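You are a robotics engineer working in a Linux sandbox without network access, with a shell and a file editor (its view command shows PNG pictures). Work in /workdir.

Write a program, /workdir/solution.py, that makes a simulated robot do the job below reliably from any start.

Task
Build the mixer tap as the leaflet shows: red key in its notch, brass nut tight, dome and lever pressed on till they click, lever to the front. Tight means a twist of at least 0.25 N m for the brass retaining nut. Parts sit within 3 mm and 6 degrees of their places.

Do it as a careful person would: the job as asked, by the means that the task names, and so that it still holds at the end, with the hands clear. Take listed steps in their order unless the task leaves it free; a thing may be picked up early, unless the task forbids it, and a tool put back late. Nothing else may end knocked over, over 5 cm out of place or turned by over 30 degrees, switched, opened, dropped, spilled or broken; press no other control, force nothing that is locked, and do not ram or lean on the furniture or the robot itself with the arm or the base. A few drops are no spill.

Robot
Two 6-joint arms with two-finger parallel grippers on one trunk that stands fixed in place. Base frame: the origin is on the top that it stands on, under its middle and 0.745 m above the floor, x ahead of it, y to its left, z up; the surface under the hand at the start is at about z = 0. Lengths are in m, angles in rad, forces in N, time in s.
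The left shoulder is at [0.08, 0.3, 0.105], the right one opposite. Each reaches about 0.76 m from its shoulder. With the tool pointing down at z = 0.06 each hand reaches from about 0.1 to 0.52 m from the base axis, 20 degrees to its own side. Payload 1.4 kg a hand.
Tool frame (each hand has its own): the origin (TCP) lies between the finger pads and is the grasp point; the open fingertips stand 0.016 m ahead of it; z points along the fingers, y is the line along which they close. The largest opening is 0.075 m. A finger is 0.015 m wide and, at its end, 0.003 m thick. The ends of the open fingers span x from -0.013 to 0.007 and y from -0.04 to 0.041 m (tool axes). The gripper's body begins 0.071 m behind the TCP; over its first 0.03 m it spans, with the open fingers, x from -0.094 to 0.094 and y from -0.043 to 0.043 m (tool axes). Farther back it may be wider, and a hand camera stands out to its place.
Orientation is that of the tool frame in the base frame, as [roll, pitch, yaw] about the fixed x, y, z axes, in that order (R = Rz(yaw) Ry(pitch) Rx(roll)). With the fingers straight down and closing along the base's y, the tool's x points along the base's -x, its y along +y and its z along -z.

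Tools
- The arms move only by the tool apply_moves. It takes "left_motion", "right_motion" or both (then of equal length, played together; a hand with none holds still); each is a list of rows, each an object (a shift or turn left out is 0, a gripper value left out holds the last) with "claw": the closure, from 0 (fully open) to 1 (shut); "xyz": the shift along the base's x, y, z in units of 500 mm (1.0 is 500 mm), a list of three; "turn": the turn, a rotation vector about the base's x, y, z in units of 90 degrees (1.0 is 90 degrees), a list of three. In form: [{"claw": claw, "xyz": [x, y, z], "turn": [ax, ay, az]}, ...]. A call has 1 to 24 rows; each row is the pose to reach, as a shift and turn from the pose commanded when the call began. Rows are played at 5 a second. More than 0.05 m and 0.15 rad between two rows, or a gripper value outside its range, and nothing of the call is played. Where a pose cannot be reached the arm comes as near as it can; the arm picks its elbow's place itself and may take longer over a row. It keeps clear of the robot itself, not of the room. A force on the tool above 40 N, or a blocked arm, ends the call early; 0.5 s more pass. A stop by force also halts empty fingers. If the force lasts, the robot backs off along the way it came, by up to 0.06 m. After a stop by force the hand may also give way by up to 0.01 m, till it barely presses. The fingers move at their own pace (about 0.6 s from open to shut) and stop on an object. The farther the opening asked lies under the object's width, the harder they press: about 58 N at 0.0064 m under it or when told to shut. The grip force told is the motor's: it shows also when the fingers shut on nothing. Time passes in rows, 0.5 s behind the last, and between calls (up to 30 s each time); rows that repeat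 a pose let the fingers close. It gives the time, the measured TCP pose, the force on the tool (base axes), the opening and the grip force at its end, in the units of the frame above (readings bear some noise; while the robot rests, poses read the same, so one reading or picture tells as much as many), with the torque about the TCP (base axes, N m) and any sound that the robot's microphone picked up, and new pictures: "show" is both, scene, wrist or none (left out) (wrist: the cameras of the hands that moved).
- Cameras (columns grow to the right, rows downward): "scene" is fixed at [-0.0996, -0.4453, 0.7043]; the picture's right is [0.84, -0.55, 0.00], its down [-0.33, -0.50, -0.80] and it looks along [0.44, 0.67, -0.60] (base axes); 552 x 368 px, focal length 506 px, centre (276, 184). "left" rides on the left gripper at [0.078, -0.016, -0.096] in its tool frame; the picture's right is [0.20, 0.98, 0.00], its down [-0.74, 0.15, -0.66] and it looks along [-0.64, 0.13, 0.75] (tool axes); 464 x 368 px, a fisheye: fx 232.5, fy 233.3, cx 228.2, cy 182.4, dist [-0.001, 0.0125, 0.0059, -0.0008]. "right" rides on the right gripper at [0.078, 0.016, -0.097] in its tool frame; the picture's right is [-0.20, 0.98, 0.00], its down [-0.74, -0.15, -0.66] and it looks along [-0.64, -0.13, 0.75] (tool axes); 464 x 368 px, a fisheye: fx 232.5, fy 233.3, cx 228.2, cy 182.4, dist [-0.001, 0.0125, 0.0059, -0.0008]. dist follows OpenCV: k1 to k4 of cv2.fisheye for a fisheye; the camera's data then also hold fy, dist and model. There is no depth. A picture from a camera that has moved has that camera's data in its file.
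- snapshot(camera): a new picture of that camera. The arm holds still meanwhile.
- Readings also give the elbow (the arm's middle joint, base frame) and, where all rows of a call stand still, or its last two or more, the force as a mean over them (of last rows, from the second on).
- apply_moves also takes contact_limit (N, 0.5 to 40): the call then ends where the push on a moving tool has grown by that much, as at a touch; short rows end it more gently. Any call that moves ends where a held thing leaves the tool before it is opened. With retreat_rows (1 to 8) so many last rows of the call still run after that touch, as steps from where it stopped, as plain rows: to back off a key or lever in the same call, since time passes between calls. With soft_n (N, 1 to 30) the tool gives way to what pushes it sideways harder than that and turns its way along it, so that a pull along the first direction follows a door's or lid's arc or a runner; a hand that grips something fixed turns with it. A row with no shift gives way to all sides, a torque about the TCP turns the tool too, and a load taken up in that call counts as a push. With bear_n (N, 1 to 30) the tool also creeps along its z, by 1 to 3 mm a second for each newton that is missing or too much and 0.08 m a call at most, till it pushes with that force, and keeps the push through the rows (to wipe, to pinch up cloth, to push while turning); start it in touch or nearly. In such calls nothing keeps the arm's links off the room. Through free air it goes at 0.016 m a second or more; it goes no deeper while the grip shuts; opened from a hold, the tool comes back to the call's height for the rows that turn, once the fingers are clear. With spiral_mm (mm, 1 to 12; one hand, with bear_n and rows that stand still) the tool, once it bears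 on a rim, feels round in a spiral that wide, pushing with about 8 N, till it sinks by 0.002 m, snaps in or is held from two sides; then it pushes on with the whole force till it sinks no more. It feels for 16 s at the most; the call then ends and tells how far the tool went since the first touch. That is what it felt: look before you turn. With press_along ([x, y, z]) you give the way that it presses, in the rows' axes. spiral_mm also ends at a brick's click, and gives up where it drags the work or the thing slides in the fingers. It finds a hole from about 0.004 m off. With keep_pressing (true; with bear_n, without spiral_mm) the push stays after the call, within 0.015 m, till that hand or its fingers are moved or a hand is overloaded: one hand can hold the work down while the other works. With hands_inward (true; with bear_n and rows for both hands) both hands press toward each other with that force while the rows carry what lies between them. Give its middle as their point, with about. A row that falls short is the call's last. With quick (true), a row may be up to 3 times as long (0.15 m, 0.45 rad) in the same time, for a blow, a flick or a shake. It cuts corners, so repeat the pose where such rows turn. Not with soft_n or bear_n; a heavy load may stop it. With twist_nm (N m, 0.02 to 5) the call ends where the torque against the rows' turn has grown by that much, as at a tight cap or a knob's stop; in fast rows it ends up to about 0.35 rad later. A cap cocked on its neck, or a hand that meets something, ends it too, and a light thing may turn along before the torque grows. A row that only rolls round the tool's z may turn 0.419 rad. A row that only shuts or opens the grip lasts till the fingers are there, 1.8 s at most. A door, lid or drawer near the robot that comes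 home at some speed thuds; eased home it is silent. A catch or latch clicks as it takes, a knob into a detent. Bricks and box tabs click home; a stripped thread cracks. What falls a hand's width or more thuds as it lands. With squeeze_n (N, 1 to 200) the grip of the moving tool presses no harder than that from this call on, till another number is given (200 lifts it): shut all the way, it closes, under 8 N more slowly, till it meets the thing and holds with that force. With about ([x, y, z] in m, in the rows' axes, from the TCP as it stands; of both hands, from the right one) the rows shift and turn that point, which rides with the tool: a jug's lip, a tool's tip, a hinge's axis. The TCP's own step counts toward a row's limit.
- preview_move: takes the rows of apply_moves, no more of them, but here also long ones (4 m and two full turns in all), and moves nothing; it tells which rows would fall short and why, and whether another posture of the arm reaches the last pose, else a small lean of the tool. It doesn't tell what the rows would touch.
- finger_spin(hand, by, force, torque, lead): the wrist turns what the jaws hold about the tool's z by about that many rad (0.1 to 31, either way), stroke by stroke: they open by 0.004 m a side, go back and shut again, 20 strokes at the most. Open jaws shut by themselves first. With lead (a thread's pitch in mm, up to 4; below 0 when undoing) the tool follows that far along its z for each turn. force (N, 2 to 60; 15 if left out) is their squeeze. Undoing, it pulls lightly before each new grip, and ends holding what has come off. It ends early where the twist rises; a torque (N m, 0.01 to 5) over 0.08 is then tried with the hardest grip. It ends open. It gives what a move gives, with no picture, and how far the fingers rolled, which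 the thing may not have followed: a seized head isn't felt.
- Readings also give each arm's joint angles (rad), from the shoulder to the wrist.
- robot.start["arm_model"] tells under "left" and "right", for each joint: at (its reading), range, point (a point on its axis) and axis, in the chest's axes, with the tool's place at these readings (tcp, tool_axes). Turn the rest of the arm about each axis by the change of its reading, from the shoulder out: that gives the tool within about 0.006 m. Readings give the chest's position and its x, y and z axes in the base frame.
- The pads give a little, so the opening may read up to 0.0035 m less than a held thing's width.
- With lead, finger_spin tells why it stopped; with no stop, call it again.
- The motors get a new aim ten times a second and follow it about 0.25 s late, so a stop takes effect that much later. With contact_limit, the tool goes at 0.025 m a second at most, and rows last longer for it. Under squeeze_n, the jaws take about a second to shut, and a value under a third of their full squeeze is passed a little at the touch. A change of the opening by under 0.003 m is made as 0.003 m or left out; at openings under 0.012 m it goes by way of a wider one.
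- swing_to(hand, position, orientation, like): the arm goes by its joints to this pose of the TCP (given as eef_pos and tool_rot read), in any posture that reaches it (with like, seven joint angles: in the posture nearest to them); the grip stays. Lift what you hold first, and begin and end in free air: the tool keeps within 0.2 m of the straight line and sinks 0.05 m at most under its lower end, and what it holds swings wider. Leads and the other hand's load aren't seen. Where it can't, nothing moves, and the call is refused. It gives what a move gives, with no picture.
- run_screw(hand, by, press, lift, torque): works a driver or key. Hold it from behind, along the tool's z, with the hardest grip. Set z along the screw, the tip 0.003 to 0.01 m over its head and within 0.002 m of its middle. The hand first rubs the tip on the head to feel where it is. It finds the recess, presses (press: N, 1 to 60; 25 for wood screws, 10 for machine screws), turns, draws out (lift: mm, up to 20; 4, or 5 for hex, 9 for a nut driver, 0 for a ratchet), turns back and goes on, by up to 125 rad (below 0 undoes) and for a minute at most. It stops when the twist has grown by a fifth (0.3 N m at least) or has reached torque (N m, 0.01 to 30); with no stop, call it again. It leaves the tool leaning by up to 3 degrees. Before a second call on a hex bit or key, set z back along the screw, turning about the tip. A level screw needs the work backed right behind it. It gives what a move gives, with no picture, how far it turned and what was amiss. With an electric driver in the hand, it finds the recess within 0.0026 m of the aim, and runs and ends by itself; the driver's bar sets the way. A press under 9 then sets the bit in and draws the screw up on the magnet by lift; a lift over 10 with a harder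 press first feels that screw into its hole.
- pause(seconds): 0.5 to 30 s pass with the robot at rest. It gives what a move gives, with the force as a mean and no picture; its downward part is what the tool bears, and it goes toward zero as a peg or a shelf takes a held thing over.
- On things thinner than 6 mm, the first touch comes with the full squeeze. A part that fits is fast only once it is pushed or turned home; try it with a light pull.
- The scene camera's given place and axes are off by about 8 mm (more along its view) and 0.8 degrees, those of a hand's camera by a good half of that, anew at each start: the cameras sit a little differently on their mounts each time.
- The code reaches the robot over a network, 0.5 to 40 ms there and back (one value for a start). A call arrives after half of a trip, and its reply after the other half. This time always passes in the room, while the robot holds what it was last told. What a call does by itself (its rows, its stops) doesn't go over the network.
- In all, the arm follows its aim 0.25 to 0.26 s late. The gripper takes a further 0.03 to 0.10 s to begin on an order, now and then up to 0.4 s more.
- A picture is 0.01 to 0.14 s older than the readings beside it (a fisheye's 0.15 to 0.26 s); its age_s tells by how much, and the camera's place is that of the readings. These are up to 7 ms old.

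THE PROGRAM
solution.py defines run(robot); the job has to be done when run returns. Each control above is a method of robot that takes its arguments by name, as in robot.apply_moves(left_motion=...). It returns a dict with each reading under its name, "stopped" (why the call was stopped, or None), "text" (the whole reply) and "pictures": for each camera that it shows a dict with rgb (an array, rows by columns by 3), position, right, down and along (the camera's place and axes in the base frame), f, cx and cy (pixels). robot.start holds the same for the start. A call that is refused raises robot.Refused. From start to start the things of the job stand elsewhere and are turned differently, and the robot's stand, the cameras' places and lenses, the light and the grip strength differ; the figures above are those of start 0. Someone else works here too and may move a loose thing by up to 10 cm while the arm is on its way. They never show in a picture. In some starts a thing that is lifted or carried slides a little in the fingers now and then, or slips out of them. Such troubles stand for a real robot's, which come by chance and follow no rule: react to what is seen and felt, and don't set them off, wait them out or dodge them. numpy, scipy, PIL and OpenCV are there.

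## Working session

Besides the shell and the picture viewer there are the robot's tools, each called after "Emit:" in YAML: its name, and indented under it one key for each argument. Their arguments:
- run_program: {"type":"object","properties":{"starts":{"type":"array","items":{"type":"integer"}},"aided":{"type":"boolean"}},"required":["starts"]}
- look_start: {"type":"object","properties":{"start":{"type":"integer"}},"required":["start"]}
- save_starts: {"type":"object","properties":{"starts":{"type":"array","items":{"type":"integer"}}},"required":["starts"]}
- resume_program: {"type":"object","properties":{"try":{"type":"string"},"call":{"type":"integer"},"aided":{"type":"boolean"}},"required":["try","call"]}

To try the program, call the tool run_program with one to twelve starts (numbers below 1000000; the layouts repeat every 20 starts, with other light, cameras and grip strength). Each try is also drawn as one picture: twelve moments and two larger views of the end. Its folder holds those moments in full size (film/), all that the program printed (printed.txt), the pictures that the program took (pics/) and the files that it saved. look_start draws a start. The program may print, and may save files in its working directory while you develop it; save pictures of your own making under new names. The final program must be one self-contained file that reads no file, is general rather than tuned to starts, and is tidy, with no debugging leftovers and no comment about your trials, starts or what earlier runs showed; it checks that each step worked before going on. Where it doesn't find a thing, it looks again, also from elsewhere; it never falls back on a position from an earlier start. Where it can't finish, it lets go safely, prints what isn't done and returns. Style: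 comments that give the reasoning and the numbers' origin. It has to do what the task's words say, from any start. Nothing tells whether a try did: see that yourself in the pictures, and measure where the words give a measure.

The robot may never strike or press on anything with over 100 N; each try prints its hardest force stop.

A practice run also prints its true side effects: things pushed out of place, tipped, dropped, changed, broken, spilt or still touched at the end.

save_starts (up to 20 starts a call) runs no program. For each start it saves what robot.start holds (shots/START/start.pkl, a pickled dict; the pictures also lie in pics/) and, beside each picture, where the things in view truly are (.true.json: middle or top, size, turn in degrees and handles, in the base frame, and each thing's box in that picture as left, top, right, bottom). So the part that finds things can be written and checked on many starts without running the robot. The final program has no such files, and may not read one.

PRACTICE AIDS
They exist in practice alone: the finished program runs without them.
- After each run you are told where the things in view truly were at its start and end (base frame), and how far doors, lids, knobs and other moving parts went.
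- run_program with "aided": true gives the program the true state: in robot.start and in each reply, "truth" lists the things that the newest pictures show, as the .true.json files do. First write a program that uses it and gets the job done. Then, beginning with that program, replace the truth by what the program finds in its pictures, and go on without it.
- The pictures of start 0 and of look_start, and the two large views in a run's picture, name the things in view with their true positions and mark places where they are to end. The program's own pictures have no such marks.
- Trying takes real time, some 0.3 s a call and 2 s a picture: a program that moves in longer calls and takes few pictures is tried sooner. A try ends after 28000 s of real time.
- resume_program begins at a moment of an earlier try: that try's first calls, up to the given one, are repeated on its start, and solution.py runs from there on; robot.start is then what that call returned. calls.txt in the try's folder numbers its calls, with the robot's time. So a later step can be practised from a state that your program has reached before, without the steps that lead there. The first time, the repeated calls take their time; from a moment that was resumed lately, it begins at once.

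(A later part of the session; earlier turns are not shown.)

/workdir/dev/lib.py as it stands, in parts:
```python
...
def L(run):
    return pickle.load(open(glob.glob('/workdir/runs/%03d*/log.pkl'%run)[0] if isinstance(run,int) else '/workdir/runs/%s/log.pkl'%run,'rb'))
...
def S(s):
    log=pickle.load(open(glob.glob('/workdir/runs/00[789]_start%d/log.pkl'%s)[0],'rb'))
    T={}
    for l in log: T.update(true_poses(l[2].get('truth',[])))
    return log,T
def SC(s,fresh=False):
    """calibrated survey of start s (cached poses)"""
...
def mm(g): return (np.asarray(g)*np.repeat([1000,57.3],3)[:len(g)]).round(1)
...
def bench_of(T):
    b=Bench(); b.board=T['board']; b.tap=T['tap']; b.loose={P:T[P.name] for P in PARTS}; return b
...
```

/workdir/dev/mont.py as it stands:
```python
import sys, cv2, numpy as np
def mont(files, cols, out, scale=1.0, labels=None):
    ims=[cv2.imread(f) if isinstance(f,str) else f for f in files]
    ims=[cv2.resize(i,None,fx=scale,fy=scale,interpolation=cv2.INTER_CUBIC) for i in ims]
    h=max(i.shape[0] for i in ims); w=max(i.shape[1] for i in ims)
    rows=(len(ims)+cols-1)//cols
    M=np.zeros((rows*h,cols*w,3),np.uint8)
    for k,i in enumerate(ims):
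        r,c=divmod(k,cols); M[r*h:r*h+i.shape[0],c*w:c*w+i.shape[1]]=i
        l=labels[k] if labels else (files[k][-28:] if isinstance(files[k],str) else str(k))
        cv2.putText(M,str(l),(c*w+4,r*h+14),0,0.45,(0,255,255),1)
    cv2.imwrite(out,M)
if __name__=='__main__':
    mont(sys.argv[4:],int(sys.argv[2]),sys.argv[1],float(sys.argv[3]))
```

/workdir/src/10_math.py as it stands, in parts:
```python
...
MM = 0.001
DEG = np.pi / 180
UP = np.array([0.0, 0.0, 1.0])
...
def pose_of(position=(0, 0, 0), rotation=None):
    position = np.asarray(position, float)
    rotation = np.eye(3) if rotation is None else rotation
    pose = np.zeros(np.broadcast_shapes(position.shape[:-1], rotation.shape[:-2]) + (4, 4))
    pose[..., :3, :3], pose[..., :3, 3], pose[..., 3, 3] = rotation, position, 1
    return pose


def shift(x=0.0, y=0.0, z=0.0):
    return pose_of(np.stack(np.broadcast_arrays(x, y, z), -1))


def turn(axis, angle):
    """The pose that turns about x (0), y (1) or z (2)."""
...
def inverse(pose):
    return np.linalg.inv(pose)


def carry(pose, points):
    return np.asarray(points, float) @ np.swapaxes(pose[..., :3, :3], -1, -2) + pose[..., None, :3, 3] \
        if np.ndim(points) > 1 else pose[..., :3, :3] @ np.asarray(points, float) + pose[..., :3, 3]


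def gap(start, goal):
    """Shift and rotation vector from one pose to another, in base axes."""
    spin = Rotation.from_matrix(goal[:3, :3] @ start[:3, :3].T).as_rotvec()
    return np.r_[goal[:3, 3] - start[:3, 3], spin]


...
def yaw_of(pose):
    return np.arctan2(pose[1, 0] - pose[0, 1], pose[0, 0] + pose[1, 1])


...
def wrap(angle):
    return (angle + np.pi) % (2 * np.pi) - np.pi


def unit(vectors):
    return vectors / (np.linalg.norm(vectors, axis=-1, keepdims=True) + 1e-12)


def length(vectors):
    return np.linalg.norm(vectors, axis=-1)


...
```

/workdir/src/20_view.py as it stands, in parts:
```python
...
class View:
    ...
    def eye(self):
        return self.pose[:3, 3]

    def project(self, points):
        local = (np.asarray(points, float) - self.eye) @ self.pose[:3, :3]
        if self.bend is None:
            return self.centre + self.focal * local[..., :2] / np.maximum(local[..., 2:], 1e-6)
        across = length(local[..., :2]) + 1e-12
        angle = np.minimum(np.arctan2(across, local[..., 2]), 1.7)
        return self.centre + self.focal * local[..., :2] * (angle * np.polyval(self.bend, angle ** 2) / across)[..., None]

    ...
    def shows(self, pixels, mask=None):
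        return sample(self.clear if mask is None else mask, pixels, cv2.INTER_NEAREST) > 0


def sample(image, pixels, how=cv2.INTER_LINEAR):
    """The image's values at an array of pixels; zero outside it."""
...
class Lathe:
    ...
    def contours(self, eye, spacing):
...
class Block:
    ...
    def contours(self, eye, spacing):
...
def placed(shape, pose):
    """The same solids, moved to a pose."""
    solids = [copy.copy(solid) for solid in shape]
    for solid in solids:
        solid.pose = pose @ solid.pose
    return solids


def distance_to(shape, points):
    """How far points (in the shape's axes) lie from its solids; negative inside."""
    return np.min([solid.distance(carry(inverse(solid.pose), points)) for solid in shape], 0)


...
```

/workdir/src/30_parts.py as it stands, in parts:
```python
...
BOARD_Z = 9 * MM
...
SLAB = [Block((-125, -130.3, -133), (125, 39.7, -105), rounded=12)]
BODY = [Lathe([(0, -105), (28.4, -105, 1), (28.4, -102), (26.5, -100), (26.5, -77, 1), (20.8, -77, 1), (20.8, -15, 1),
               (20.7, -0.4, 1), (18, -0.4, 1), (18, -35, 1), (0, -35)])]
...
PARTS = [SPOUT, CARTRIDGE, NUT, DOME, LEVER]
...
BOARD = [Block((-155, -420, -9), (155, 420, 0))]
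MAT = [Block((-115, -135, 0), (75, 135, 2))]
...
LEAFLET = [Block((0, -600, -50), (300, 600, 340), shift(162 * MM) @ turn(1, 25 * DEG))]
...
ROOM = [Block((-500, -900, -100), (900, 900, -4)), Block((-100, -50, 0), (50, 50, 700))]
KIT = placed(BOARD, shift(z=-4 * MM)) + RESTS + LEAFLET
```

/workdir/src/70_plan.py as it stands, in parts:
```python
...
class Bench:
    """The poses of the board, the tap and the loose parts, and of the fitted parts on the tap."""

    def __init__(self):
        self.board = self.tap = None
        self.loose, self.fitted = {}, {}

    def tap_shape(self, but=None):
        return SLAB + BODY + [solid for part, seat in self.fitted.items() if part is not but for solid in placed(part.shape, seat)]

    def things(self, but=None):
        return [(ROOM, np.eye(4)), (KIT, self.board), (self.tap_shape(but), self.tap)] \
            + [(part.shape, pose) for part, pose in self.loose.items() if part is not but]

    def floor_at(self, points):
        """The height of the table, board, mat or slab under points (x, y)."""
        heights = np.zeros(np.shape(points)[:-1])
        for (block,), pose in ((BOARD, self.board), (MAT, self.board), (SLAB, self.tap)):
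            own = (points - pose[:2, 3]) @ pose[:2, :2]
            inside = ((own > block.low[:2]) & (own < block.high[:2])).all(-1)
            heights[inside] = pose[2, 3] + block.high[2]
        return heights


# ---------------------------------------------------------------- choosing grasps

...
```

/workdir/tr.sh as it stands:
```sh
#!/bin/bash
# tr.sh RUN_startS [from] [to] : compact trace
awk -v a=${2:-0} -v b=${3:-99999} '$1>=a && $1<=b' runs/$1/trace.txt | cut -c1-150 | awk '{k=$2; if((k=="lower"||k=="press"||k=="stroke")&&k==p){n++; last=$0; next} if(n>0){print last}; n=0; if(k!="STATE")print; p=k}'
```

View /workdir/runs/026_start4/film.png

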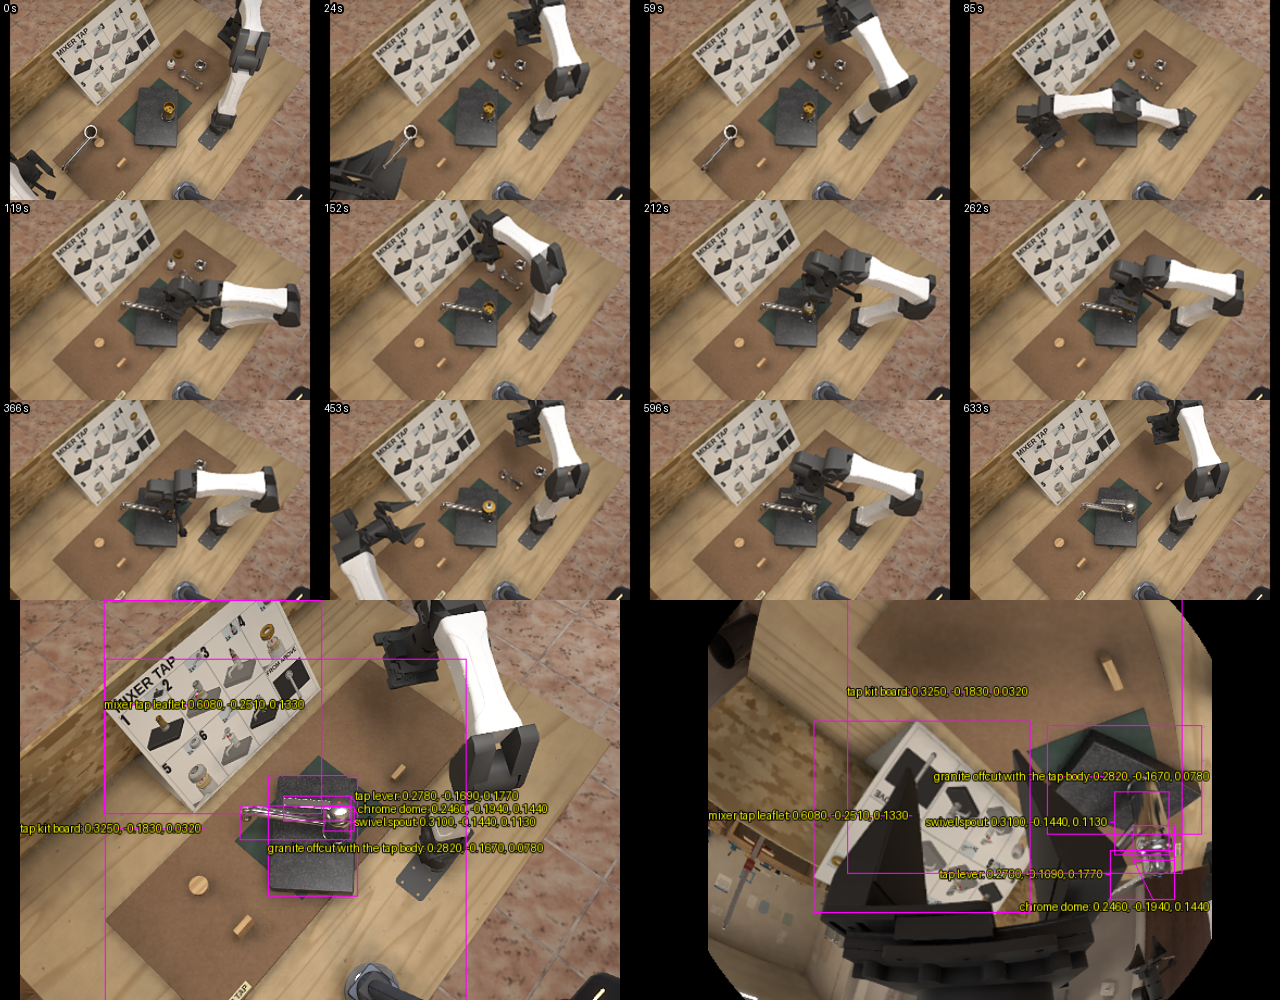

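```bash
cd /workdir && cat runs/026_start4/printed.txt | cut -c1-200 | head -30; ./tr.sh 026_start4 0 500 | head -150
```

```text
32 plan spout right 4.73 [262.5 36] True
83 !!   [": the arm would meet the robot's body; short by 0.007 m and 0.017 rad)"]
84 !!   [": the arm would meet the robot's body; short by 0.028 m and 0.105 rad)"]
85 !!   [": the arm would meet the robot's body; short by 0.021 m and 0.087 rad)"]
86 !!   [": the arm would meet the robot's body; short by 0.028 m and 0.105 rad)"]
87 !!   [": the arm would meet the robot's body; short by 0.027 m and 0.105 rad)"]
88 !!   [": the arm would meet the robot's body; short by 0.028 m and 0.105 rad)"]
92 plan cartridge right 5.79 [0 12] False
116 plan cartridge right 1.02 [270 24] True
169 plan nut right 1.10 [127.5 20] True
307 plan dome right 0.64 [52.5 20] True
Setback: the dome is not where it was
342 plan dome right 0.80 [30 20] True
377 !!  snap 
381 plan lever right 5.91 [82.5 12] False
404 plan lever right 1.35 [270 24] True
438 !!  snap 
real 886 s
32 plan spout right 4.73 [262.5 36] True
35 see spout [0.2 4.5 2.1 0.8 0.7 0.5] 0.58
39 see spout [0.1 1 -2.4 -0 0.8 -0.3] 0.49
41 see spout [0.3 -3.7 2.4 0.2 -0.6 0.3] 0.61
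45 held [0.1 -0.2 -0.6 -0.5 0.3 -0.8] 0.66 0.66 T([0.419, 0.137, 0.072], -175.0, 18, -0.005)
47 held [0.3 -0.1 -0.2 0.1 0.2 -0] 0.66 0.66 T([0.302, -0.146, 0.214], 127.0, 3, 0.164)
47 see tap [2.6 0.5 -1.3 0.2 -0.3 0.1] 0.72
50 held [0.9 0 -0.3 1.1 2.1 1.5] 0.72 0.73 T([0.314, -0.145, 0.197], 126.0, 2, 0.149)
50 see tap [0.2 -0.4 0 0.1 -0 -0.2] 0.69
52 held [0.1 0.1 -0 0.1 0.2 0] 0.72 0.72 T([0.312, -0.144, 0.196], 128.0, 1, 0.149)
52 see tap [0.1 0 0.3 -0 0.1 -0.1] 0.71
53 lower [0.2 0.4 1.3 0.1 -0.1 -0.1] [2.2 2.7 -0.8] T([0.312, -0.144, 0.192], 128.0, 1, 0.145)
56 lower [0.1 -1 0.3 -0.9 0 0.1] [-1.6 -0.4 1.4] T([0.312, -0.144, 0.192], 128.0, 1, 0.144)
57 dab [-0 2.8 -6.9 1.6 -0.2 0.1] [1.1 0.3 -2.2] [0 0.75] T([0.311, -0.145, 0.18], 128.0, 2, 0.131)
58 lower [-0.4 -0.5 -10.5 -0.2 0.2 -0.1] [1.1 3.8 1.5] T([0.31, -0.146, 0.179], 128.0, 0, 0.133)
81 lower [0.1 -0.7 -71.2 -0.4 -0 -0.1] [2.7 3.5 5.9] T([0.311, -0.145, 0.119], 128.0, 1, 0.072)
82 press [0.2 -0.7 -71.4 -0.4 -0.1 -0.1] [0.5 2.1 4.3] 0.00 T([0.311, -0.145, 0.119], 128.0, 1, 0.072)
83 !!   [": the arm would meet the robot's body; short by 0.007 m and 0.017 rad)"]
83 press [0.6 -0.4 -71.7 -0.3 -0.2 0] [3 2.7 9.2] 2.50 T([0.311, -0.145, 0.119], 128.0, 1, 0.072)
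84 !!   [": the arm would meet the robot's body; short by 0.028 m and 0.105 rad)"]
84 press [0.6 -0.5 -71.5 -0.3 -0.2 0] [3.6 2.3 7.9] 5.00 T([0.311, -0.145, 0.119], 128.0, 1, 0.072)
85 !!   [": the arm would meet the robot's body; short by 0.021 m and 0.087 rad)"]
85 press [0.6 -0.5 -71.5 -0.3 -0.2 0] [3.2 2.4 8] 7.50 T([0.311, -0.145, 0.119], 128.0, 1, 0.072)
86 !!   [": the arm would meet the robot's body; short by 0.028 m and 0.105 rad)"]
86 press [0.6 -0.5 -71.5 -0.3 -0.2 0] [2.6 1.8 6.9] 10.00 T([0.311, -0.145, 0.119], 128.0, 1, 0.072)
87 !!   [": the arm would meet the robot's body; short by 0.027 m and 0.105 rad)"]
87 press [0.6 -0.5 -71.6 -0.3 -0.2 0] [4.1 3 6.1] 10.00 T([0.311, -0.145, 0.119], 128.0, 1, 0.072)
88 !!   [": the arm would meet the robot's body; short by 0.028 m and 0.105 rad)"]
88 press [0.6 -0.5 -71.6 -0.3 -0.2 0] [2.6 2.6 7.7] 10.00 T([0.311, -0.145, 0.119], 128.0, 1, 0.072)
92 see tap [-1 -0 -0.6 0 0.2 0.1] 0.75
92 on tap spout [0.5 0.5 -74.7 1.8 0.1 1.1] 0.61 T([0.31, -0.144, 0.113], 128.0, 2, 0.064)
92 plan cartridge right 5.79 [0 12] False
95 see cartridge [-1.4 -0.8 -0 -1.9 0.6 -0.1] 0.69
98 see cartridge [0.3 1.2 -0.4 -0.7 -0.2 -0.7] 0.53
101 see cartridge [0.1 0 0.8 -0.5 -0 -0.7] 0.55
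105 held [0.3 0.2 0.3 0 0.2 -0] 0.65 0.66 T([0.39, -0.391, 0.091], -92.0, 0, 0.057)
107 held [0.1 -0.1 0.1 0 0.2 -0] 0.61 0.61 T([0.372, -0.364, 0.091], 59.0, 3, 0.056)
109 lower [0.1 -0.4 7.7 -0.2 -0.2 0] [1.6 0 1.1] T([0.372, -0.362, 0.047], 60.0, 3, 0.013)
113 lower [0.8 0.3 3.4 -0.3 0.1 -0.1] [2.6 -1.6 6.3] T([0.372, -0.361, 0.043], 60.0, 3, 0.009)
116 plan cartridge right 1.02 [270 24] True
119 see cartridge [0.2 -3.1 1.4 -1.2 -1.4 -1.2] 0.70
121 see cartridge [0.1 -0.1 0.6 -0.3 -0.7 -1.1] 0.67
123 see cartridge [0.2 -0.1 -0.2 0.1 -0 -0.8] 0.59
127 held [-4.7 -0.1 0.8 -0.1 1.1 0] 0.26 0.54 T([0.371, -0.364, 0.086], 55.0, 1, 0.052)
129 held [-0.2 -0 0.1 0 0 -0] 0.54 0.55 T([0.249, -0.194, 0.204], 126.0, 1, 0.17)
129 see tap [-0.2 1.2 -1 -0.1 -0.1 0.3] 0.67
132 held [-0.2 -0 0 0 -0.1 -0] 0.51 0.49 T([0.249, -0.192, 0.186], 127.0, 1, 0.152)
132 see tap [-0.2 -0.3 0.3 -0 0.1 -0.1] 0.65
135 held [1.1 -0 2.4 -0 3 0] 0.47 0.52 T([0.248, -0.193, 0.179], 127.0, 1, 0.145)
135 see tap [-0.1 0.1 0.3 -0.1 0 0.1] 0.64
140 lower [-0.1 -0.7 2.6 -0 0 0.2] [-0.4 0.9 1.2] T([0.247, -0.193, 0.18], 127.0, 2, 0.145)
144 lower [-0.2 0.5 -9.3 0.4 -0.1 0] [-1.9 -0.4 -3.1] T([0.247, -0.193, 0.168], 127.0, 1, 0.134)
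145 press [-0.4 0.7 -10.2 0 0 -0] [0.8 0.6 1.3] 0.00 T([0.246, -0.194, 0.167], 127.0, 2, 0.132)
165 press [2.1 -0.4 -40.1 -0.6 -0.3 -0] [-6.8 -7 29.3] 22.50 T([0.248, -0.193, 0.143], 127.0, 0, 0.109)
169 see tap [1.1 -0.3 -0.4 0.1 0 -0.4] 0.65
169 on tap cartridge [0 -0 -34.1 -0 -0.1 -0.8] 0.64 T([0.248, -0.193, 0.143], 127.0, 1, 0.109)
169 plan nut right 1.10 [127.5 20] True
172 see nut [-1.6 0.4 0.2 0 0 0] 0.72
178 see nut [-0.1 0.4 0.4 0 0 0] 0.67
183 see nut [0.2 0.2 -0.3 0 0 0] 0.63
186 held [0.2 -0.1 0.1 -0 0.1 0] 0.61 0.61 T([0.407, -0.471, 0.06], -155.0, 1, 0.052)
188 held [0.1 0.1 -0 -0 -0.5 0] 0.63 0.63 T([0.252, -0.196, 0.201], -99.0, 1, 0.193)
188 see tap [-0.9 0.5 0.3 -0.2 0.1 0.4] 0.60
194 held [-0 0 -0.1 -0 -0.1 0] 0.67 0.67 T([0.248, -0.192, 0.183], -98.0, 1, 0.175)
194 see tap [0.4 -1 0 0 -0.1 -0.3] 0.59
196 held [-0.1 0 0.1 0 0.1 -0] 0.70 0.70 T([0.249, -0.193, 0.177], -98.0, 1, 0.169)
196 see tap [0 -0 0.2 0.1 -0.1 -0] 0.61
199 lower [1 -1 24.3 0.2 0.2 0.1] [1.7 3.3 4.7] T([0.247, -0.194, 0.174], -98.0, 1, 0.166)
209 lower [0.5 -2.1 -2.6 -0.2 0 -0.2] [0.8 -0.1 6.9] T([0.246, -0.194, 0.147], -99.0, 0, 0.14)
210 press [0.5 -2 -2.7 -0.2 0 -0.2] [-1.1 -0.8 8.5] 0.00 T([0.246, -0.194, 0.147], -99.0, 0, 0.14)
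214 press [1.1 -1.7 -3.1 -0.1 0.1 0.1] [-3.3 -1 9.7] 5.00 T([0.246, -0.194, 0.147], -98.0, 0, 0.14)
218 see tap [-0.1 0.7 -0.2 -0.1 0 0] 0.61
218 on tap nut [0.2 0.4 -3.8 -0.7 0.2 0] 0.52 T([0.246, -0.194, 0.147], -98.0, 0, 0.14)
218 strokes right [24 105]
221 see tap [-0.2 0.3 0 -0 -0.2 0.1] 0.58
223 see tap [-0.7 -0.2 0.2 0 -0 0.2] 0.61
228 stroke 105.00 [-1.7 -3.2 0.7] [0.1 -0.03 0.1] T([0.246, -0.194, 0.147], 156.0, 0, 0.14)
285 stroke 1443.94 [0.4 1.5 -0.4] [0.05 -0.01 -0.12] T([0.246, -0.194, 0.141], -103.0, 0, 0.134)
302 twist [0 0.19 0.38 0.44 0.48 0.5 0.53 0.56] 6.90 T([0.246, -0.194, 0.141], -107.0, 0, 0.134)
307 see tap [0.7 0.1 -0.4 -0 0.1 -0.3] 0.61
307 on tap nut [-0.2 0.9 -9.6 -0.8 0.1 -0] 0.54 T([0.246, -0.194, 0.141], -107.0, 0, 0.134)
307 plan dome right 0.64 [52.5 20] True
310 see dome [-1.7 1.9 -0.7 0 0 0] 0.06
310 setback the dome is not where it was
342 plan dome right 0.80 [30 20] True
345 see dome [-0.3 1.1 1.9 0 0 0] 0.54
347 see dome [0.2 -0.2 -0.5 0 0 0] 0.42
349 see dome [0.7 1.1 -0.1 0 0 0] 0.50
353 held [-0.6 -0 -1.4 -0 -4.6 0] 0.50 0.56 T([0.201, -0.509, 0.07], -88.0, 1, 0.056)
355 held [0.6 -0.2 1.5 0 3.7 -0] 0.49 0.60 T([0.247, -0.194, 0.2], -1.0, 4, 0.183)
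355 see tap [0.9 1 -2.5 0.1 -0.3 0.1] 0.56
359 held [-0.2 -0 0.3 -0 -0 0] 0.66 0.66 T([0.246, -0.193, 0.184], 0.0, 1, 0.169)
359 see tap [0.1 -0.2 0.2 0.1 -0 -0] 0.59
361 held [-0 0.1 -0.1 0 -0.3 -0] 0.68 0.68 T([0.246, -0.193, 0.176], 0.0, 1, 0.161)
361 see tap [0.1 -0.1 -0.2 -0.1 0 -0.3] 0.61
362 lower [-0.3 -0.5 15.4 0.2 -0.2 0] [-2.8 0.6 -2.3] T([0.246, -0.193, 0.173], -1.0, 1, 0.158)
369 lower [-0.1 0.3 -5.8 -0.2 0 0] [1.7 -0.8 3.2] T([0.247, -0.194, 0.152], -1.0, 1, 0.136)
370 press [0 -0.5 -6.9 -0.1 0.1 0] [0.5 1.5 -0.6] 0.00 T([0.247, -0.194, 0.15], -1.0, 1, 0.135)
376 press [-0.6 0.3 -13.1 0.1 -0.1 0] [-1.4 -3.1 13.2] 7.50 T([0.247, -0.194, 0.144], -1.0, 1, 0.129)
377 !!  snap 
377 press [-0.7 -0.9 -14 0 0.3 -0.2] [-2 1 13.7] 10.00 T([0.246, -0.194, 0.144], -1.0, 1, 0.129)
381 see tap [1.1 -0.7 0.6 0 0.3 0.1] 0.61
381 on tap dome [0.2 0.2 -12.1 -0.2 -0.3 -127.5] 0.50 T([0.246, -0.194, 0.144], -1.0, 0, 0.129)
381 plan lever right 5.91 [82.5 12] False
384 see lever [0.3 -0.6 -3.8 0 0 0.4] 0.61
386 see lever [0.8 0.1 -0.5 0 0 0.1] 0.55
388 see lever [0.5 0.3 0.3 0 0 0.1] 0.50
392 held [-0.7 -0.2 -0.2 -0 -0.7 0.8] 0.59 0.59 T([0.282, -0.393, 0.07], -91.0, 0, 0.054)
394 held [-0.6 0.3 0.8 -0.2 -1.6 -1] 0.58 0.58 T([0.339, -0.405, 0.078], -1.0, 0, 0.062)
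397 lower [0.4 0.3 5.2 -0.3 -0.1 -0.1] [-0.2 0.1 -0.4] T([0.339, -0.405, 0.034], -2.0, 3, 0.015)
401 lower [0.5 0.1 -1.8 0 -0.1 -0.5] [-0.6 -0.1 5.1] T([0.339, -0.405, 0.027], -2.0, 2, 0.009)
404 plan lever right 1.35 [270 24] True
408 see lever [-0.9 -4.1 0.1 0 0 -2.4] 0.53
410 see lever [-0.2 0.4 1 0 0 -0.1] 0.50
412 see lever [-0.4 -0.5 0.1 0 0 -0] 0.51
415 held [-1.3 -0.1 -0.8 -0.2 -0.8 -0.5] 0.57 0.57 T([0.337, -0.406, 0.07], -2.0, 1, 0.054)
417 held [-0.7 0.2 1.1 0.1 -0.5 0.1] 0.59 0.61 T([0.28, -0.172, 0.217], 127.0, 2, 0.199)
417 see tap [-0.2 0.9 -0.3 0.1 -0.1 0.2] 0.62
419 held [-0.4 -0.1 0.6 0 -0.1 0.1] 0.56 0.56 T([0.279, -0.168, 0.201], 128.0, 2, 0.184)
419 see tap [-0.2 -0.3 0.2 -0.1 -0 0.1] 0.62
421 held [-0.3 -0 0.4 0.1 -0.1 0.1] 0.58 0.58 T([0.278, -0.169, 0.195], 128.0, 2, 0.178)
421 see tap [-0.1 0.1 0.1 0.1 -0 0.1] 0.64
423 lower [-0.6 -0.7 34.6 -0.1 0.5 0.1] [0.5 -0.4 0.8] T([0.279, -0.17, 0.194], 128.0, 1, 0.176)
427 lower [0.1 -0.4 23.4 -0 -0 0] [1.4 0.3 -0.2] T([0.278, -0.169, 0.182], 128.0, 2, 0.165)
428 press [0.3 -0.6 21.6 -0 -0.1 0.1] [-0.3 2 0.1] 0.00 T([0.278, -0.169, 0.181], 128.0, 2, 0.163)
437 press [-0.2 -0.8 14.9 0.2 -0.2 -0.1] [-1.2 0.5 18.9] 12.50 T([0.279, -0.169, 0.177], 128.0, 1, 0.161)
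438 !!  snap 
438 press [0.4 0.5 12.5 -0.1 -0.2 -0.1] [-0.3 -0.1 21.1] 15.00 T([0.278, -0.169, 0.177], 128.0, 0, 0.162)
442 see tap [-0.3 0.1 -0.5 -0.2 0 -0.1] 0.63
442 on tap lever [-0.1 -0.2 17.4 0.2 0.3 0.2] 0.55 T([0.278, -0.169, 0.177], 128.0, 0, 0.162)
445 see tap [-1.3 0.4 2.2 -0.3 0.4 -0.2] 0.67
445 on tap spout [-0.1 0.6 -72.6 1.2 -0.1 0.8] 0.62 T([0.278, -0.169, 0.177], 128.0, 0, 0.162)
```

```bash
cd /workdir && cat > /tmp/a.py <<'E'
import pickle,glob,collections,re
c=collections.Counter()
for f in sorted(glob.glob('runs/02[236]*/log.pkl'))+glob.glob('runs/012*/log.pkl'):
    log=pickle.load(open(f,'rb'))
    for l in log:
        r=l[2]
        if r.get('stopped'): c[re.sub(r'[-\d.]+','#',r['stopped'])]+=1
        if r.get('heard'): c['heard '+str(r['heard'])]+=1
for k,v in c.items(): print(v,k)
print(log[-1][2].keys())
E
python3 /tmp/a.py; ./tr.sh 026_start18 95 200 | head -40;  ./tr.sh 026_start1 90 220 | grep -v "^[0-9]* see" | head -30
```

```text
4 stopped in row # (left hand): the held thing left the tool; the commanded pose is now the measured one
3 stopped in row # (left hand): the torque grew by the amount asked; the commanded pose is now the measured one
9 heard snap
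3 stopped in row # (right hand): the arm was blocked; the commanded pose is now the measured one
2 stopped in row # (right hand): the torque grew by the amount asked; the commanded pose is now the measured one
1 heard thud
1 stopped in row # (left hand): the force on the tool passed its limit at # N (the readings are from after the stop); the commanded pose is now the measured one
1 stopped in row # (left hand): it sank and bears again, or is held from two sides; the commanded pose is now the measured one
dict_keys(['stopped', 'text', 'time_s', 'left_eef_pos', 'left_tool_rot', 'left_contact_force', 'left_moment', 'left_gripper_width', 'left_grip_force', 'left_joint angles', 'left_elbow', 'right_eef_pos', 'right_tool_rot', 'right_contact_force', 'right_moment', 'right_gripper_width', 'right_grip_force', 'right_joint angles', 'right_elbow', "left joints allow a turn about the tool's z of", 'chest position', 'chest axes', 'stops so far', 'truth', 'pictures'])
95 press [-0.2 0.1 -72.6 -0 0.1 -0.2] [-3.1 2.1 10.1] 7.50 T([0.252, 0.107, 0.115], -57.0, 0, 0.069)
99 see tap [0.1 0.1 0.5 0.3 0.2 -0.3] 0.63
99 on tap spout [0.5 0.6 -73.1 0.9 -1.1 -70.6] 0.58 T([0.251, 0.107, 0.113], -56.0, 1, 0.065)
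99 plan cartridge left 5.95 [0 36] True
102 see cartridge [0.2 -4.4 2.5 -2.3 -0.7 0.4] 0.64
106 see cartridge [0.3 -1.4 -1.4 -0.2 -0 -0.2] 0.41
108 see cartridge [0.5 3.4 0.6 0.6 -0.1 -0] 0.49
113 held [-0.8 -0.1 4.9 0.1 -1.2 -0] 0.37 0.48 T([0.449, -0.047, 0.078], -89.0, 2, 0.043)
114 !! stopped in row 6 (left hand): the held thing left the tool; the commanded pose is now the  thud 
114 setback stopped in row 6 (left hand): the held thing left the tool; the commanded pose is now the measured one
143 plan cartridge left 8.29 [0 16] False
146 see cartridge [-0.6 1.6 1.5 -0.7 0.4 0.5] 0.19
146 setback the cartridge is not where it was
178 plan cartridge right 8.91 [90 20] False
181 see cartridge [1.9 4 -0 1.5 0.4 0.9] 0.20
181 setback the cartridge is not where it was
90 press [-0.1 -0.1 -74.3 0.1 -0.1 -0.1] [-5 0.3 9] 5.00 T([0.336, 0.064, 0.115], 78.0, 0, 0.069)
93 press [-0.2 -0 -74.5 -0.1 0.1 -0] [-5.3 3.7 11.4] 7.50 T([0.336, 0.064, 0.115], 78.0, 0, 0.069)
95 !!   [" can't take that pose from this posture; short by 0.0 m and 0.052 rad)"]
97 on tap spout [0.6 -0.2 -72.4 1 -0.5 -66.9] 0.52 T([0.336, 0.064, 0.114], 78.0, 1, 0.067)
97 plan cartridge right 7.09 [180 16] False
112 held [0.3 -0.2 -0.5 0 0.4 -0] 0.57 0.58 T([0.395, -0.086, 0.089], -91.0, 1, 0.055)
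115 held [-0 -0 0 0 -0.3 -0] 0.56 0.57 T([0.343, -0.358, 0.085], 91.0, 2, 0.051)
117 lower [-0.4 2.4 5.8 0.4 0 -0.2] [-4.5 1.3 -2.3] T([0.34, -0.361, 0.038], 90.0, 3, 0.004)
121 lower [-0.3 -0.3 1.3 -0.2 0.1 0.3] [0.5 0.2 4.6] T([0.342, -0.361, 0.034], 91.0, 2, 0.0)
124 plan cartridge right 1.81 [270 28] True
138 held [-6.7 -0.1 2.4 -0.1 0.7 0] 0.14 0.41 T([0.349, -0.359, 0.072], 86.0, 3, 0.037)
140 held [-1.4 -0.1 2.3 0 -2.4 -0] 0.46 0.51 T([0.261, 0.083, 0.198], 143.0, 2, 0.163)
142 held [-0.3 0 0.3 0 -0.3 -0] 0.43 0.46 T([0.261, 0.085, 0.185], 143.0, 4, 0.15)
144 held [2.7 -0.1 1.2 -0 5.2 0] 0.42 0.51 T([0.259, 0.084, 0.177], 144.0, 5, 0.142)
150 lower [0.1 -0.8 4.1 -0.3 0.2 -0] [1.6 2 1.7] T([0.26, 0.085, 0.179], 143.0, 1, 0.145)
153 lower [0.9 1.6 -0.4 -0.2 -0.1 -0] [2 4.5 7.7] T([0.258, 0.083, 0.175], 144.0, 0, 0.141)
154 dab [0.9 -4.2 2.2 -0.8 -0.1 -0.1] [1.7 1.3 3.3] [0 -0.25] T([0.26, 0.088, 0.178], 144.0, 1, 0.144)
155 dab [0.1 1.9 -5.2 1.3 0.1 -0] [0 1.3 0.2] [0 -0.25] T([0.258, 0.083, 0.17], 144.0, 1, 0.136)
156 lower [-0.5 0.6 -9.3 0.3 0 -0.1] [1.1 2.1 1.4] T([0.257, 0.082, 0.166], 144.0, 0, 0.132)
157 press [-0.2 -0.3 -10.2 -0.2 -0.1 -0.1] [0.6 2.2 1.8] 0.00 T([0.258, 0.083, 0.165], 144.0, 0, 0.131)
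174 press [0.2 0.8 -38.8 0.2 -0 0] [-5.4 -10.4 27.5] 25.00 T([0.258, 0.083, 0.143], 144.0, 0, 0.109)
175 !! stopped in row 1 (right hand): the arm was blocked; the commanded pose is now the measured  
175 setback stopped in row 1 (right hand): the arm was blocked; the commanded pose is now the measured one
191 held [-6 -0 3.6 -0 -4.4 0] 0.33 0.54 T([0.258, 0.083, 0.24], 144.0, 10, 0.203)
195 held [0.5 0 0.4 0 0.2 -0] 0.50 0.50 T([0.258, 0.083, 0.186], 144.0, 0, 0.152)
201 held [0.4 -0 -0 0 0.2 -0] 0.49 0.50 T([0.258, 0.082, 0.182], 144.0, 1, 0.148)
202 lower [-0.5 0.3 0.3 0.5 0.2 0] [1.3 2.5 0.9] T([0.259, 0.082, 0.177], 144.0, 0, 0.143)
205 lower [0.6 0.5 -10.1 0.3 -0.1 -0] [1.4 1 1.1] T([0.258, 0.082, 0.166], 144.0, 0, 0.132)
206 press [0.4 0.6 -11 -0 -0 -0] [-2 -3.4 -2.5] 0.00 T([0.258, 0.082, 0.165], 144.0, 1, 0.131)
```

```bash
cd /workdir && cat > /tmp/a.py <<'E'
exec(open('/workdir/dev/lib.py').read())
for s in range(20):
    log,T=S(s); b=T['board']; 
    print(s,'board',mm(b[:3,3])[:2],round(yaw_of(b)/DEG),'tap',mm(T['tap'][:3,3])[:2],round(yaw_of(T['tap'])/DEG), 'parts',[tuple(int(v) for v in mm(T[p.name][:3,3])[:2]) for p in PARTS])
log=L('026_start4'); print(log[-1][2]['stops so far']); print(log[-1][2]['text'][:1500])
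E
OMP_NUM_THREADS=1 python3 /tmp/a.py
```

```text
0 board [385. 210.] 0 tap [378.7 266.7] -67 parts [(445, 460), (323, 57), (455, -90), (355, -90), (384, 0)]
1 board [327. 127.] 0 tap [256.   80.9] 145 parts [(314, 460), (397, -82), (398, -172), (306, -195), (327, -83)]
2 board [335. 110.] 0 tap [275.4 129.3] 2 parts [(323, 414), (432, -67), (405, -190), (305, -190), (334, -100)]
3 board [385. 110.] 0 tap [359.  110.3] -123 parts [(471, 398), (510, -84), (464, -181), (337, -211), (384, -100)]
4 board [ 325. -183.] -1 tap [ 245.8 -194.3] 127 parts [(428, 42), (392, -394), (409, -471), (292, -483), (322, -393)]
5 board [385.  60.] 0 tap [324.6  86.3] -2 parts [(365, 348), (449, -110), (455, -240), (349, -222), (384, -150)]
6 board [369. 102.] -1 tap [373. 143.] -45 parts [(346, 324), (428, -85), (443, -180), (336, -198), (366, -108)]
7 board [357. 164.] 2 tap [362.7 131.9] 8 parts [(278, 483), (434, -42), (445, -112), (338, -137), (364, -45)]
8 board [385. 210.] 0 tap [389.7 206.8] -15 parts [(436, 533), (454, 0), (455, -90), (355, -90), (384, 0)]
9 board [335. 210.] 0 tap [233.5 170.5] 106 parts [(391, 412), (440, 15), (411, -69), (305, -90), (326, -10)]
10 board [368. -46.] 0 tap [324. -62.] 166 parts [(290, 287), (320, -165), (453, -326), (339, -346), (347, -225)]
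11 board [380. 171.] 0 tap [405.3 171. ] -90 parts [(330, 509), (493, 51), (447, -130), (347, -129), (377, -39)]
12 board [365.  88.] 1 tap [300.9 169. ] 55 parts [(454, 373), (483, -56), (455, -223), (340, -212), (378, -81)]
13 board [360. 148.] -2 tap [376.4  95.7] -168 parts [(406, 465), (467, -15), (419, -154), (326, -130), (352, -61)]
14 board [357.  68.] 0 tap [285.8 118.4] 87 parts [(341, 321), (475, -95), (428, -232), (328, -232), (357, -142)]
15 board [335. 160.] 0 tap [345.2  93.9] -167 parts [(343, 458), (391, -20), (398, -160), (305, -140), (334, -50)]
16 board [305. 186.] 0 tap [330.3 186. ] -90 parts [(293, 512), (421, 79), (385, -92), (274, -114), (304, -24)]
17 board [ 306. -118.] -1 tap [ 292.7 -110.8] 91 parts [(298, 190), (373, -329), (373, -419), (273, -418), (303, -327)]
18 board [385. 160.] 0 tap [318.3 151.8] 15 parts [(382, 498), (454, -50), (455, -140), (355, -140), (384, -50)]
19 board [361. 154.] 2 tap [324.9 149.1] 25 parts [(479, 440), (463, -54), (459, -154), (342, -147), (368, -55)]Traceback (most recent call last):
  File "/tmp/a.py", line 5, in <module>
    log=L('026_start4'); print(log[-1][2]['stops so far']); print(log[-1][2]['text'][:1500])
                               ~~~~~~~~~~^^^^^^^^^^^^^^^^
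KeyError: 'stops so far'
```

```bash
cd /workdir && cat > src/65_find.py <<'E'


# ---------------------------------------------------------------- what is where

class Bench:
    """The poses of the board, the tap and the loose parts, and of the fitted parts on the tap."""

    def __init__(self):
        self.board = self.tap = None
        self.loose, self.fitted = {}, {}

    def tap_shape(self, but=None):
        return SLAB + BODY + [solid for part, seat in self.fitted.items() if part is not but for solid in placed(part.shape, seat)]

    def things(self, but=None):
        return [(ROOM, np.eye(4)), (KIT, self.board), (self.tap_shape(but), self.tap)] \
            + [(part.shape, pose) for part, pose in self.loose.items() if part is not but]

    def floor_at(self, points):
        """The height of the table, board, mat or slab under points (x, y)."""
        heights = np.zeros(np.shape(points)[:-1])
        for (block,), pose in ((BOARD, self.board), (MAT, self.board), (SLAB, self.tap)):
            own = (points - pose[:2, 3]) @ pose[:2, :2]
            inside = ((own > block.low[:2]) & (own < block.high[:2])).all(-1)
            heights[inside] = pose[2, 3] + block.high[2]
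        return heights


# ---------------------------------------------------------------- searching the pictures

CELL = 1.5 * MM     # about what a pixel covers in the survey's pictures


def level_grid(centre, half, cell):
    """Points of a level rectangle, so many cells to either side of a centre."""
    steps = [np.arange(-count, count + 1) * cell for count in half]
    return centre + np.stack(np.broadcast_arrays(steps[0][:, None], steps[1], 0.0), -1)


def edge_field(view, grid):
    """The edges that a view shows on a grid, as complex numbers: strength (0 to 1) and twice the direction."""
    pixels = view.project(grid)
    tones = sample(view.tones, pixels)
    slopes = (cv2.Sobel(tones, cv2.CV_32F, 0, 1) + 1j * cv2.Sobel(tones, cv2.CV_32F, 1, 0)) / 8
    field = (slopes ** 2).sum(-1) / ((np.abs(slopes) ** 2).sum(-1) + (0.035 * (tones[..., 0] + 25)) ** 2)
    shown = cv2.erode(view.shows(pixels).astype(np.uint8), np.ones((3, 3), np.uint8))
    return (-field * shown).astype(np.complex64), shown


def votes(field, places, directions, reach):
    """How well a field's edges bear out contour points (cells from its middle), for each shift within reach."""
    windows = np.lib.stride_tricks.sliding_window_view(field, tuple(2 * np.array(reach) + 1))
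    last = np.array(windows.shape[:2]) - 1
    cells = np.clip(np.rint(places + last / 2), 0, last).astype(int)
    weights = (unit(directions) @ [1, -1j]).astype(np.complex64) ** 2
    return np.tensordot(weights, windows[cells[:, 0], cells[:, 1]], 1).real / max(len(cells), 1)


def find_plate(views, block, height, yaws):
    """The pose of a block that lies flat somewhere in front of the robot, from the edges of its top."""
    centre, cell, reach = np.array([0.34, 0, height]), 2 * CELL, (70, 130)
    middle, half = (block.high + block.low) / 2, (block.high - block.low) / 2
    extent = np.abs(carry(turn(2, yaws), np.array([half, half * [1, -1, 1]])))[..., :2].max((0, 1))
    fields, shown = zip(*(edge_field(view, level_grid(centre, reach + np.ceil(extent / cell), cell)) for view in views))
    field = np.sum(fields, 0) / (np.sum(shown, 0, np.float32) + 1)
    points, directions = block.contours(None, 0.01)
    top = points[:, 2] == block.high[2]
    scores = np.array([votes(field, carry(spin, points[top] - middle)[:, :2] / cell, carry(spin, directions[top])[:, :2], reach)
                       for spin in turn(2, yaws)])
    k, i, j = np.unravel_index(scores.argmax(), scores.shape)
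    return pose_of(level_grid(centre, reach, cell)[i, j]) @ turn(2, yaws[k]) @ shift(-middle[0], -middle[1], -block.high[2])
E
python3 - <<'E'
import re
s=open('/workdir/src/70_plan.py').read()
i=s.index('# ---------------------------------------------------------------- choosing grasps')
open('/workdir/src/70_plan.py','w').write('\n\n'+s[i:])
E
cat > /tmp/a.py <<'E'
exec(open('/workdir/dev/lib.py').read())
for s in range(20):
    hands,views,T,_=SC(s); t=time.time()
    b=find_plate(views,BOARD[0],BOARD_Z,np.arange(-10,10.1,0.5)*DEG); t1=time.time()
    p=find_plate(views,SLAB[0],0.039,np.arange(0,180,1.5)*DEG); t2=time.time()
    c=p@shift(0,-.0453); c0=T['tap']@shift(0,-.0453)
    print(s,mm(gap(T['board'],b))[[0,1,5]],mm(c[:3,3]-c0[:3,3]),round(wrap(2*(yaw_of(c)-yaw_of(c0)))/2/DEG,1),'%.1f %.1f'%(t1-t,t2-t1))
E
OMP_NUM_THREADS=1 python3 /tmp/a.py
```

```text
0 [0. 0. 0.] [3. 0. 0.] -0.5 0.8 0.5
1 [-2.  2.  0.] [-2.  2.  0.] 0.5 0.7 0.5
2 [2. 1. 0.] [0. 0. 0.] 1.0 0.7 0.5
3 [-3.  1.  0.] [-2.  0.  0.] 0.0 0.7 0.4
4 [-3.  -3.   0.5] [-2. -1.  0.] 0.5 0.7 0.4
5 [3. 0. 0.] [ 2. -2.  0.] -1.0 0.6 0.4
6 [-2.  0.  0.] [-1.  0.  0.] 0.0 0.7 0.4
7 [-5.  1. -0.] [-2.  0.  0.] -0.5 0.7 0.5
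8 [-3.  0.  0.] [ 1. -1.  0.] 0.0 0.7 0.5
9 [-1.  0.  0.] [0. 0. 0.] 0.5 0.7 0.4
10 [-1.  -2.   0.5] [-1. -0.  0.] 0.5 0.7 0.4
11 [-1.  0. -1.] [-2.  0.  0.] -1.5 0.7 0.4
12 [-1.  -1.  -0.5] [2. 1. 0.] 0.5 0.7 0.4
13 [ 1.   2.  -0.5] [ 0. -2.  0.] 0.0 0.7 0.4
14 [-2.  -2.   0.5] [ 0. -2.  0.] 1.5 0.7 0.5
15 [-1.  2.  0.] [-1.  0.  0.] 0.5 0.6 0.4
16 [-1.   0.  -0.5] [-2.  3.  0.] 0.0 0.6 0.4
17 [1.  1.  0.5] [ 2. -1.  0.] 0.5 0.6 0.4
18 [-3. -1.  0.] [-2.  0.  0.] 0.0 0.6 0.4
19 [-3.  -1.   0.5] [-1.  0.  0.] 0.5 0.6 0.4
```

```bash
cd /workdir && cat >> src/65_find.py <<'E'


def busy_spots(bench, views, count):
    """The places just over the floor at which most views show edges: something may stand there."""
    grid = level_grid(np.array([0.36, 0, 0]), (75, 170), 4 * MM)
    grid[..., 2] = bench.floor_at(grid[..., :2]) + 0.018
    maps = []
    for view in views:
        pixels = view.project(grid)
        slope = np.hypot(*(length(cv2.Sobel(view.tones, cv2.CV_32F, k, 1 - k)) / 8 for k in (0, 1))) / (view.tones[..., 0] + 25)
        edges = cv2.GaussianBlur(slope ** 2 / (slope ** 2 + 0.06 ** 2), (0, 0), 1.5)
        near = view.shows(pixels) & (length(grid - view.eye) < 0.6)
        maps.append(np.ma.array(cv2.GaussianBlur(sample(edges, pixels), (0, 0), 2), mask=~near))
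    busy = cv2.GaussianBlur(np.ma.median(np.ma.array(maps), 0).filled(0).astype(np.float32), (0, 0), 1.5)
    busy[distance_to(LEAFLET, carry(inverse(bench.board), grid)) < 0.01] = 0
    global DBG; DBG=busy
    peaks = (busy == cv2.dilate(busy, np.ones((7, 7), np.uint8))) & (busy > 0)
    return grid[peaks][np.argsort(-busy[peaks])[:count]] - 0.018 * UP
E
cat > /tmp/a.py <<'E'
exec(open('/workdir/dev/lib.py').read())
ims=[]
for s in range(20):
    hands,views,T,_=SC(s); b=bench_of(T); t=time.time()
    sp=busy_spots(b,views,60)
    o=[]
    for P in PARTS:
        c=carry(T[P.name],(0,0,.018)); d=length(sp[:,:2]-c[:2]); o.append((int(d.argmin()),int(d.min()/MM)))
    print(s,o,'%.1f'%(time.time()-t))
    im=cv2.cvtColor(np.clip(DBG*500,0,255).astype(np.uint8),cv2.COLOR_GRAY2BGR)
    for p in sp[:30]: cv2.circle(im,(int(p[1]/.004+170),int((p[0]-.36)/.004+75)),1,(0,0,255),-1)
    ims.append(im[::-1,::-1])
cv2.imwrite('viz/a.png',np.vstack([np.hstack(ims[k:k+3]) for k in range(0,12,3)]))
E
OMP_NUM_THREADS=1 python3 /tmp/a.py
```

```text
0 [(7, 24), (4, 4), (2, 2), (0, 10), (8, 7)] 0.2
1 [(25, 34), (15, 13), (1, 4), (0, 9), (4, 4)] 0.2
2 [(8, 39), (12, 9), (7, 3), (0, 11), (10, 6)] 0.2
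3 [(11, 12), (12, 11), (2, 4), (0, 5), (9, 3)] 0.2
4 [(2, 32), (13, 14), (8, 5), (1, 5), (7, 3)] 0.2
5 [(25, 11), (7, 11), (1, 0), (0, 2), (13, 10)] 0.2
6 [(3, 43), (10, 6), (1, 3), (0, 4), (5, 5)] 0.2
7 [(6, 37), (10, 15), (4, 1), (0, 10), (8, 3)] 0.2
8 [(27, 53), (6, 10), (1, 3), (0, 10), (5, 5)] 0.2
9 [(5, 41), (23, 20), (3, 1), (0, 7), (10, 3)] 0.2
10 [(2, 40), (11, 11), (0, 7), (1, 6), (6, 5)] 0.2
11 [(57, 31), (10, 12), (1, 3), (0, 11), (8, 7)] 0.2
12 [(10, 30), (20, 11), (1, 3), (0, 5), (11, 5)] 0.2
13 [(4, 33), (19, 15), (6, 2), (0, 8), (8, 7)] 0.2
14 [(8, 1), (11, 11), (1, 8), (0, 4), (15, 6)] 0.2
15 [(31, 25), (7, 11), (5, 2), (0, 6), (9, 2)] 0.2
16 [(5, 19), (11, 12), (4, 1), (0, 8), (6, 6)] 0.2
17 [(10, 25), (17, 11), (6, 4), (0, 3), (8, 7)] 0.2
18 [(3, 26), (12, 10), (2, 3), (0, 11), (8, 4)] 0.2
19 [(13, 22), (10, 13), (3, 2), (0, 6), (9, 7)] 0.2
```

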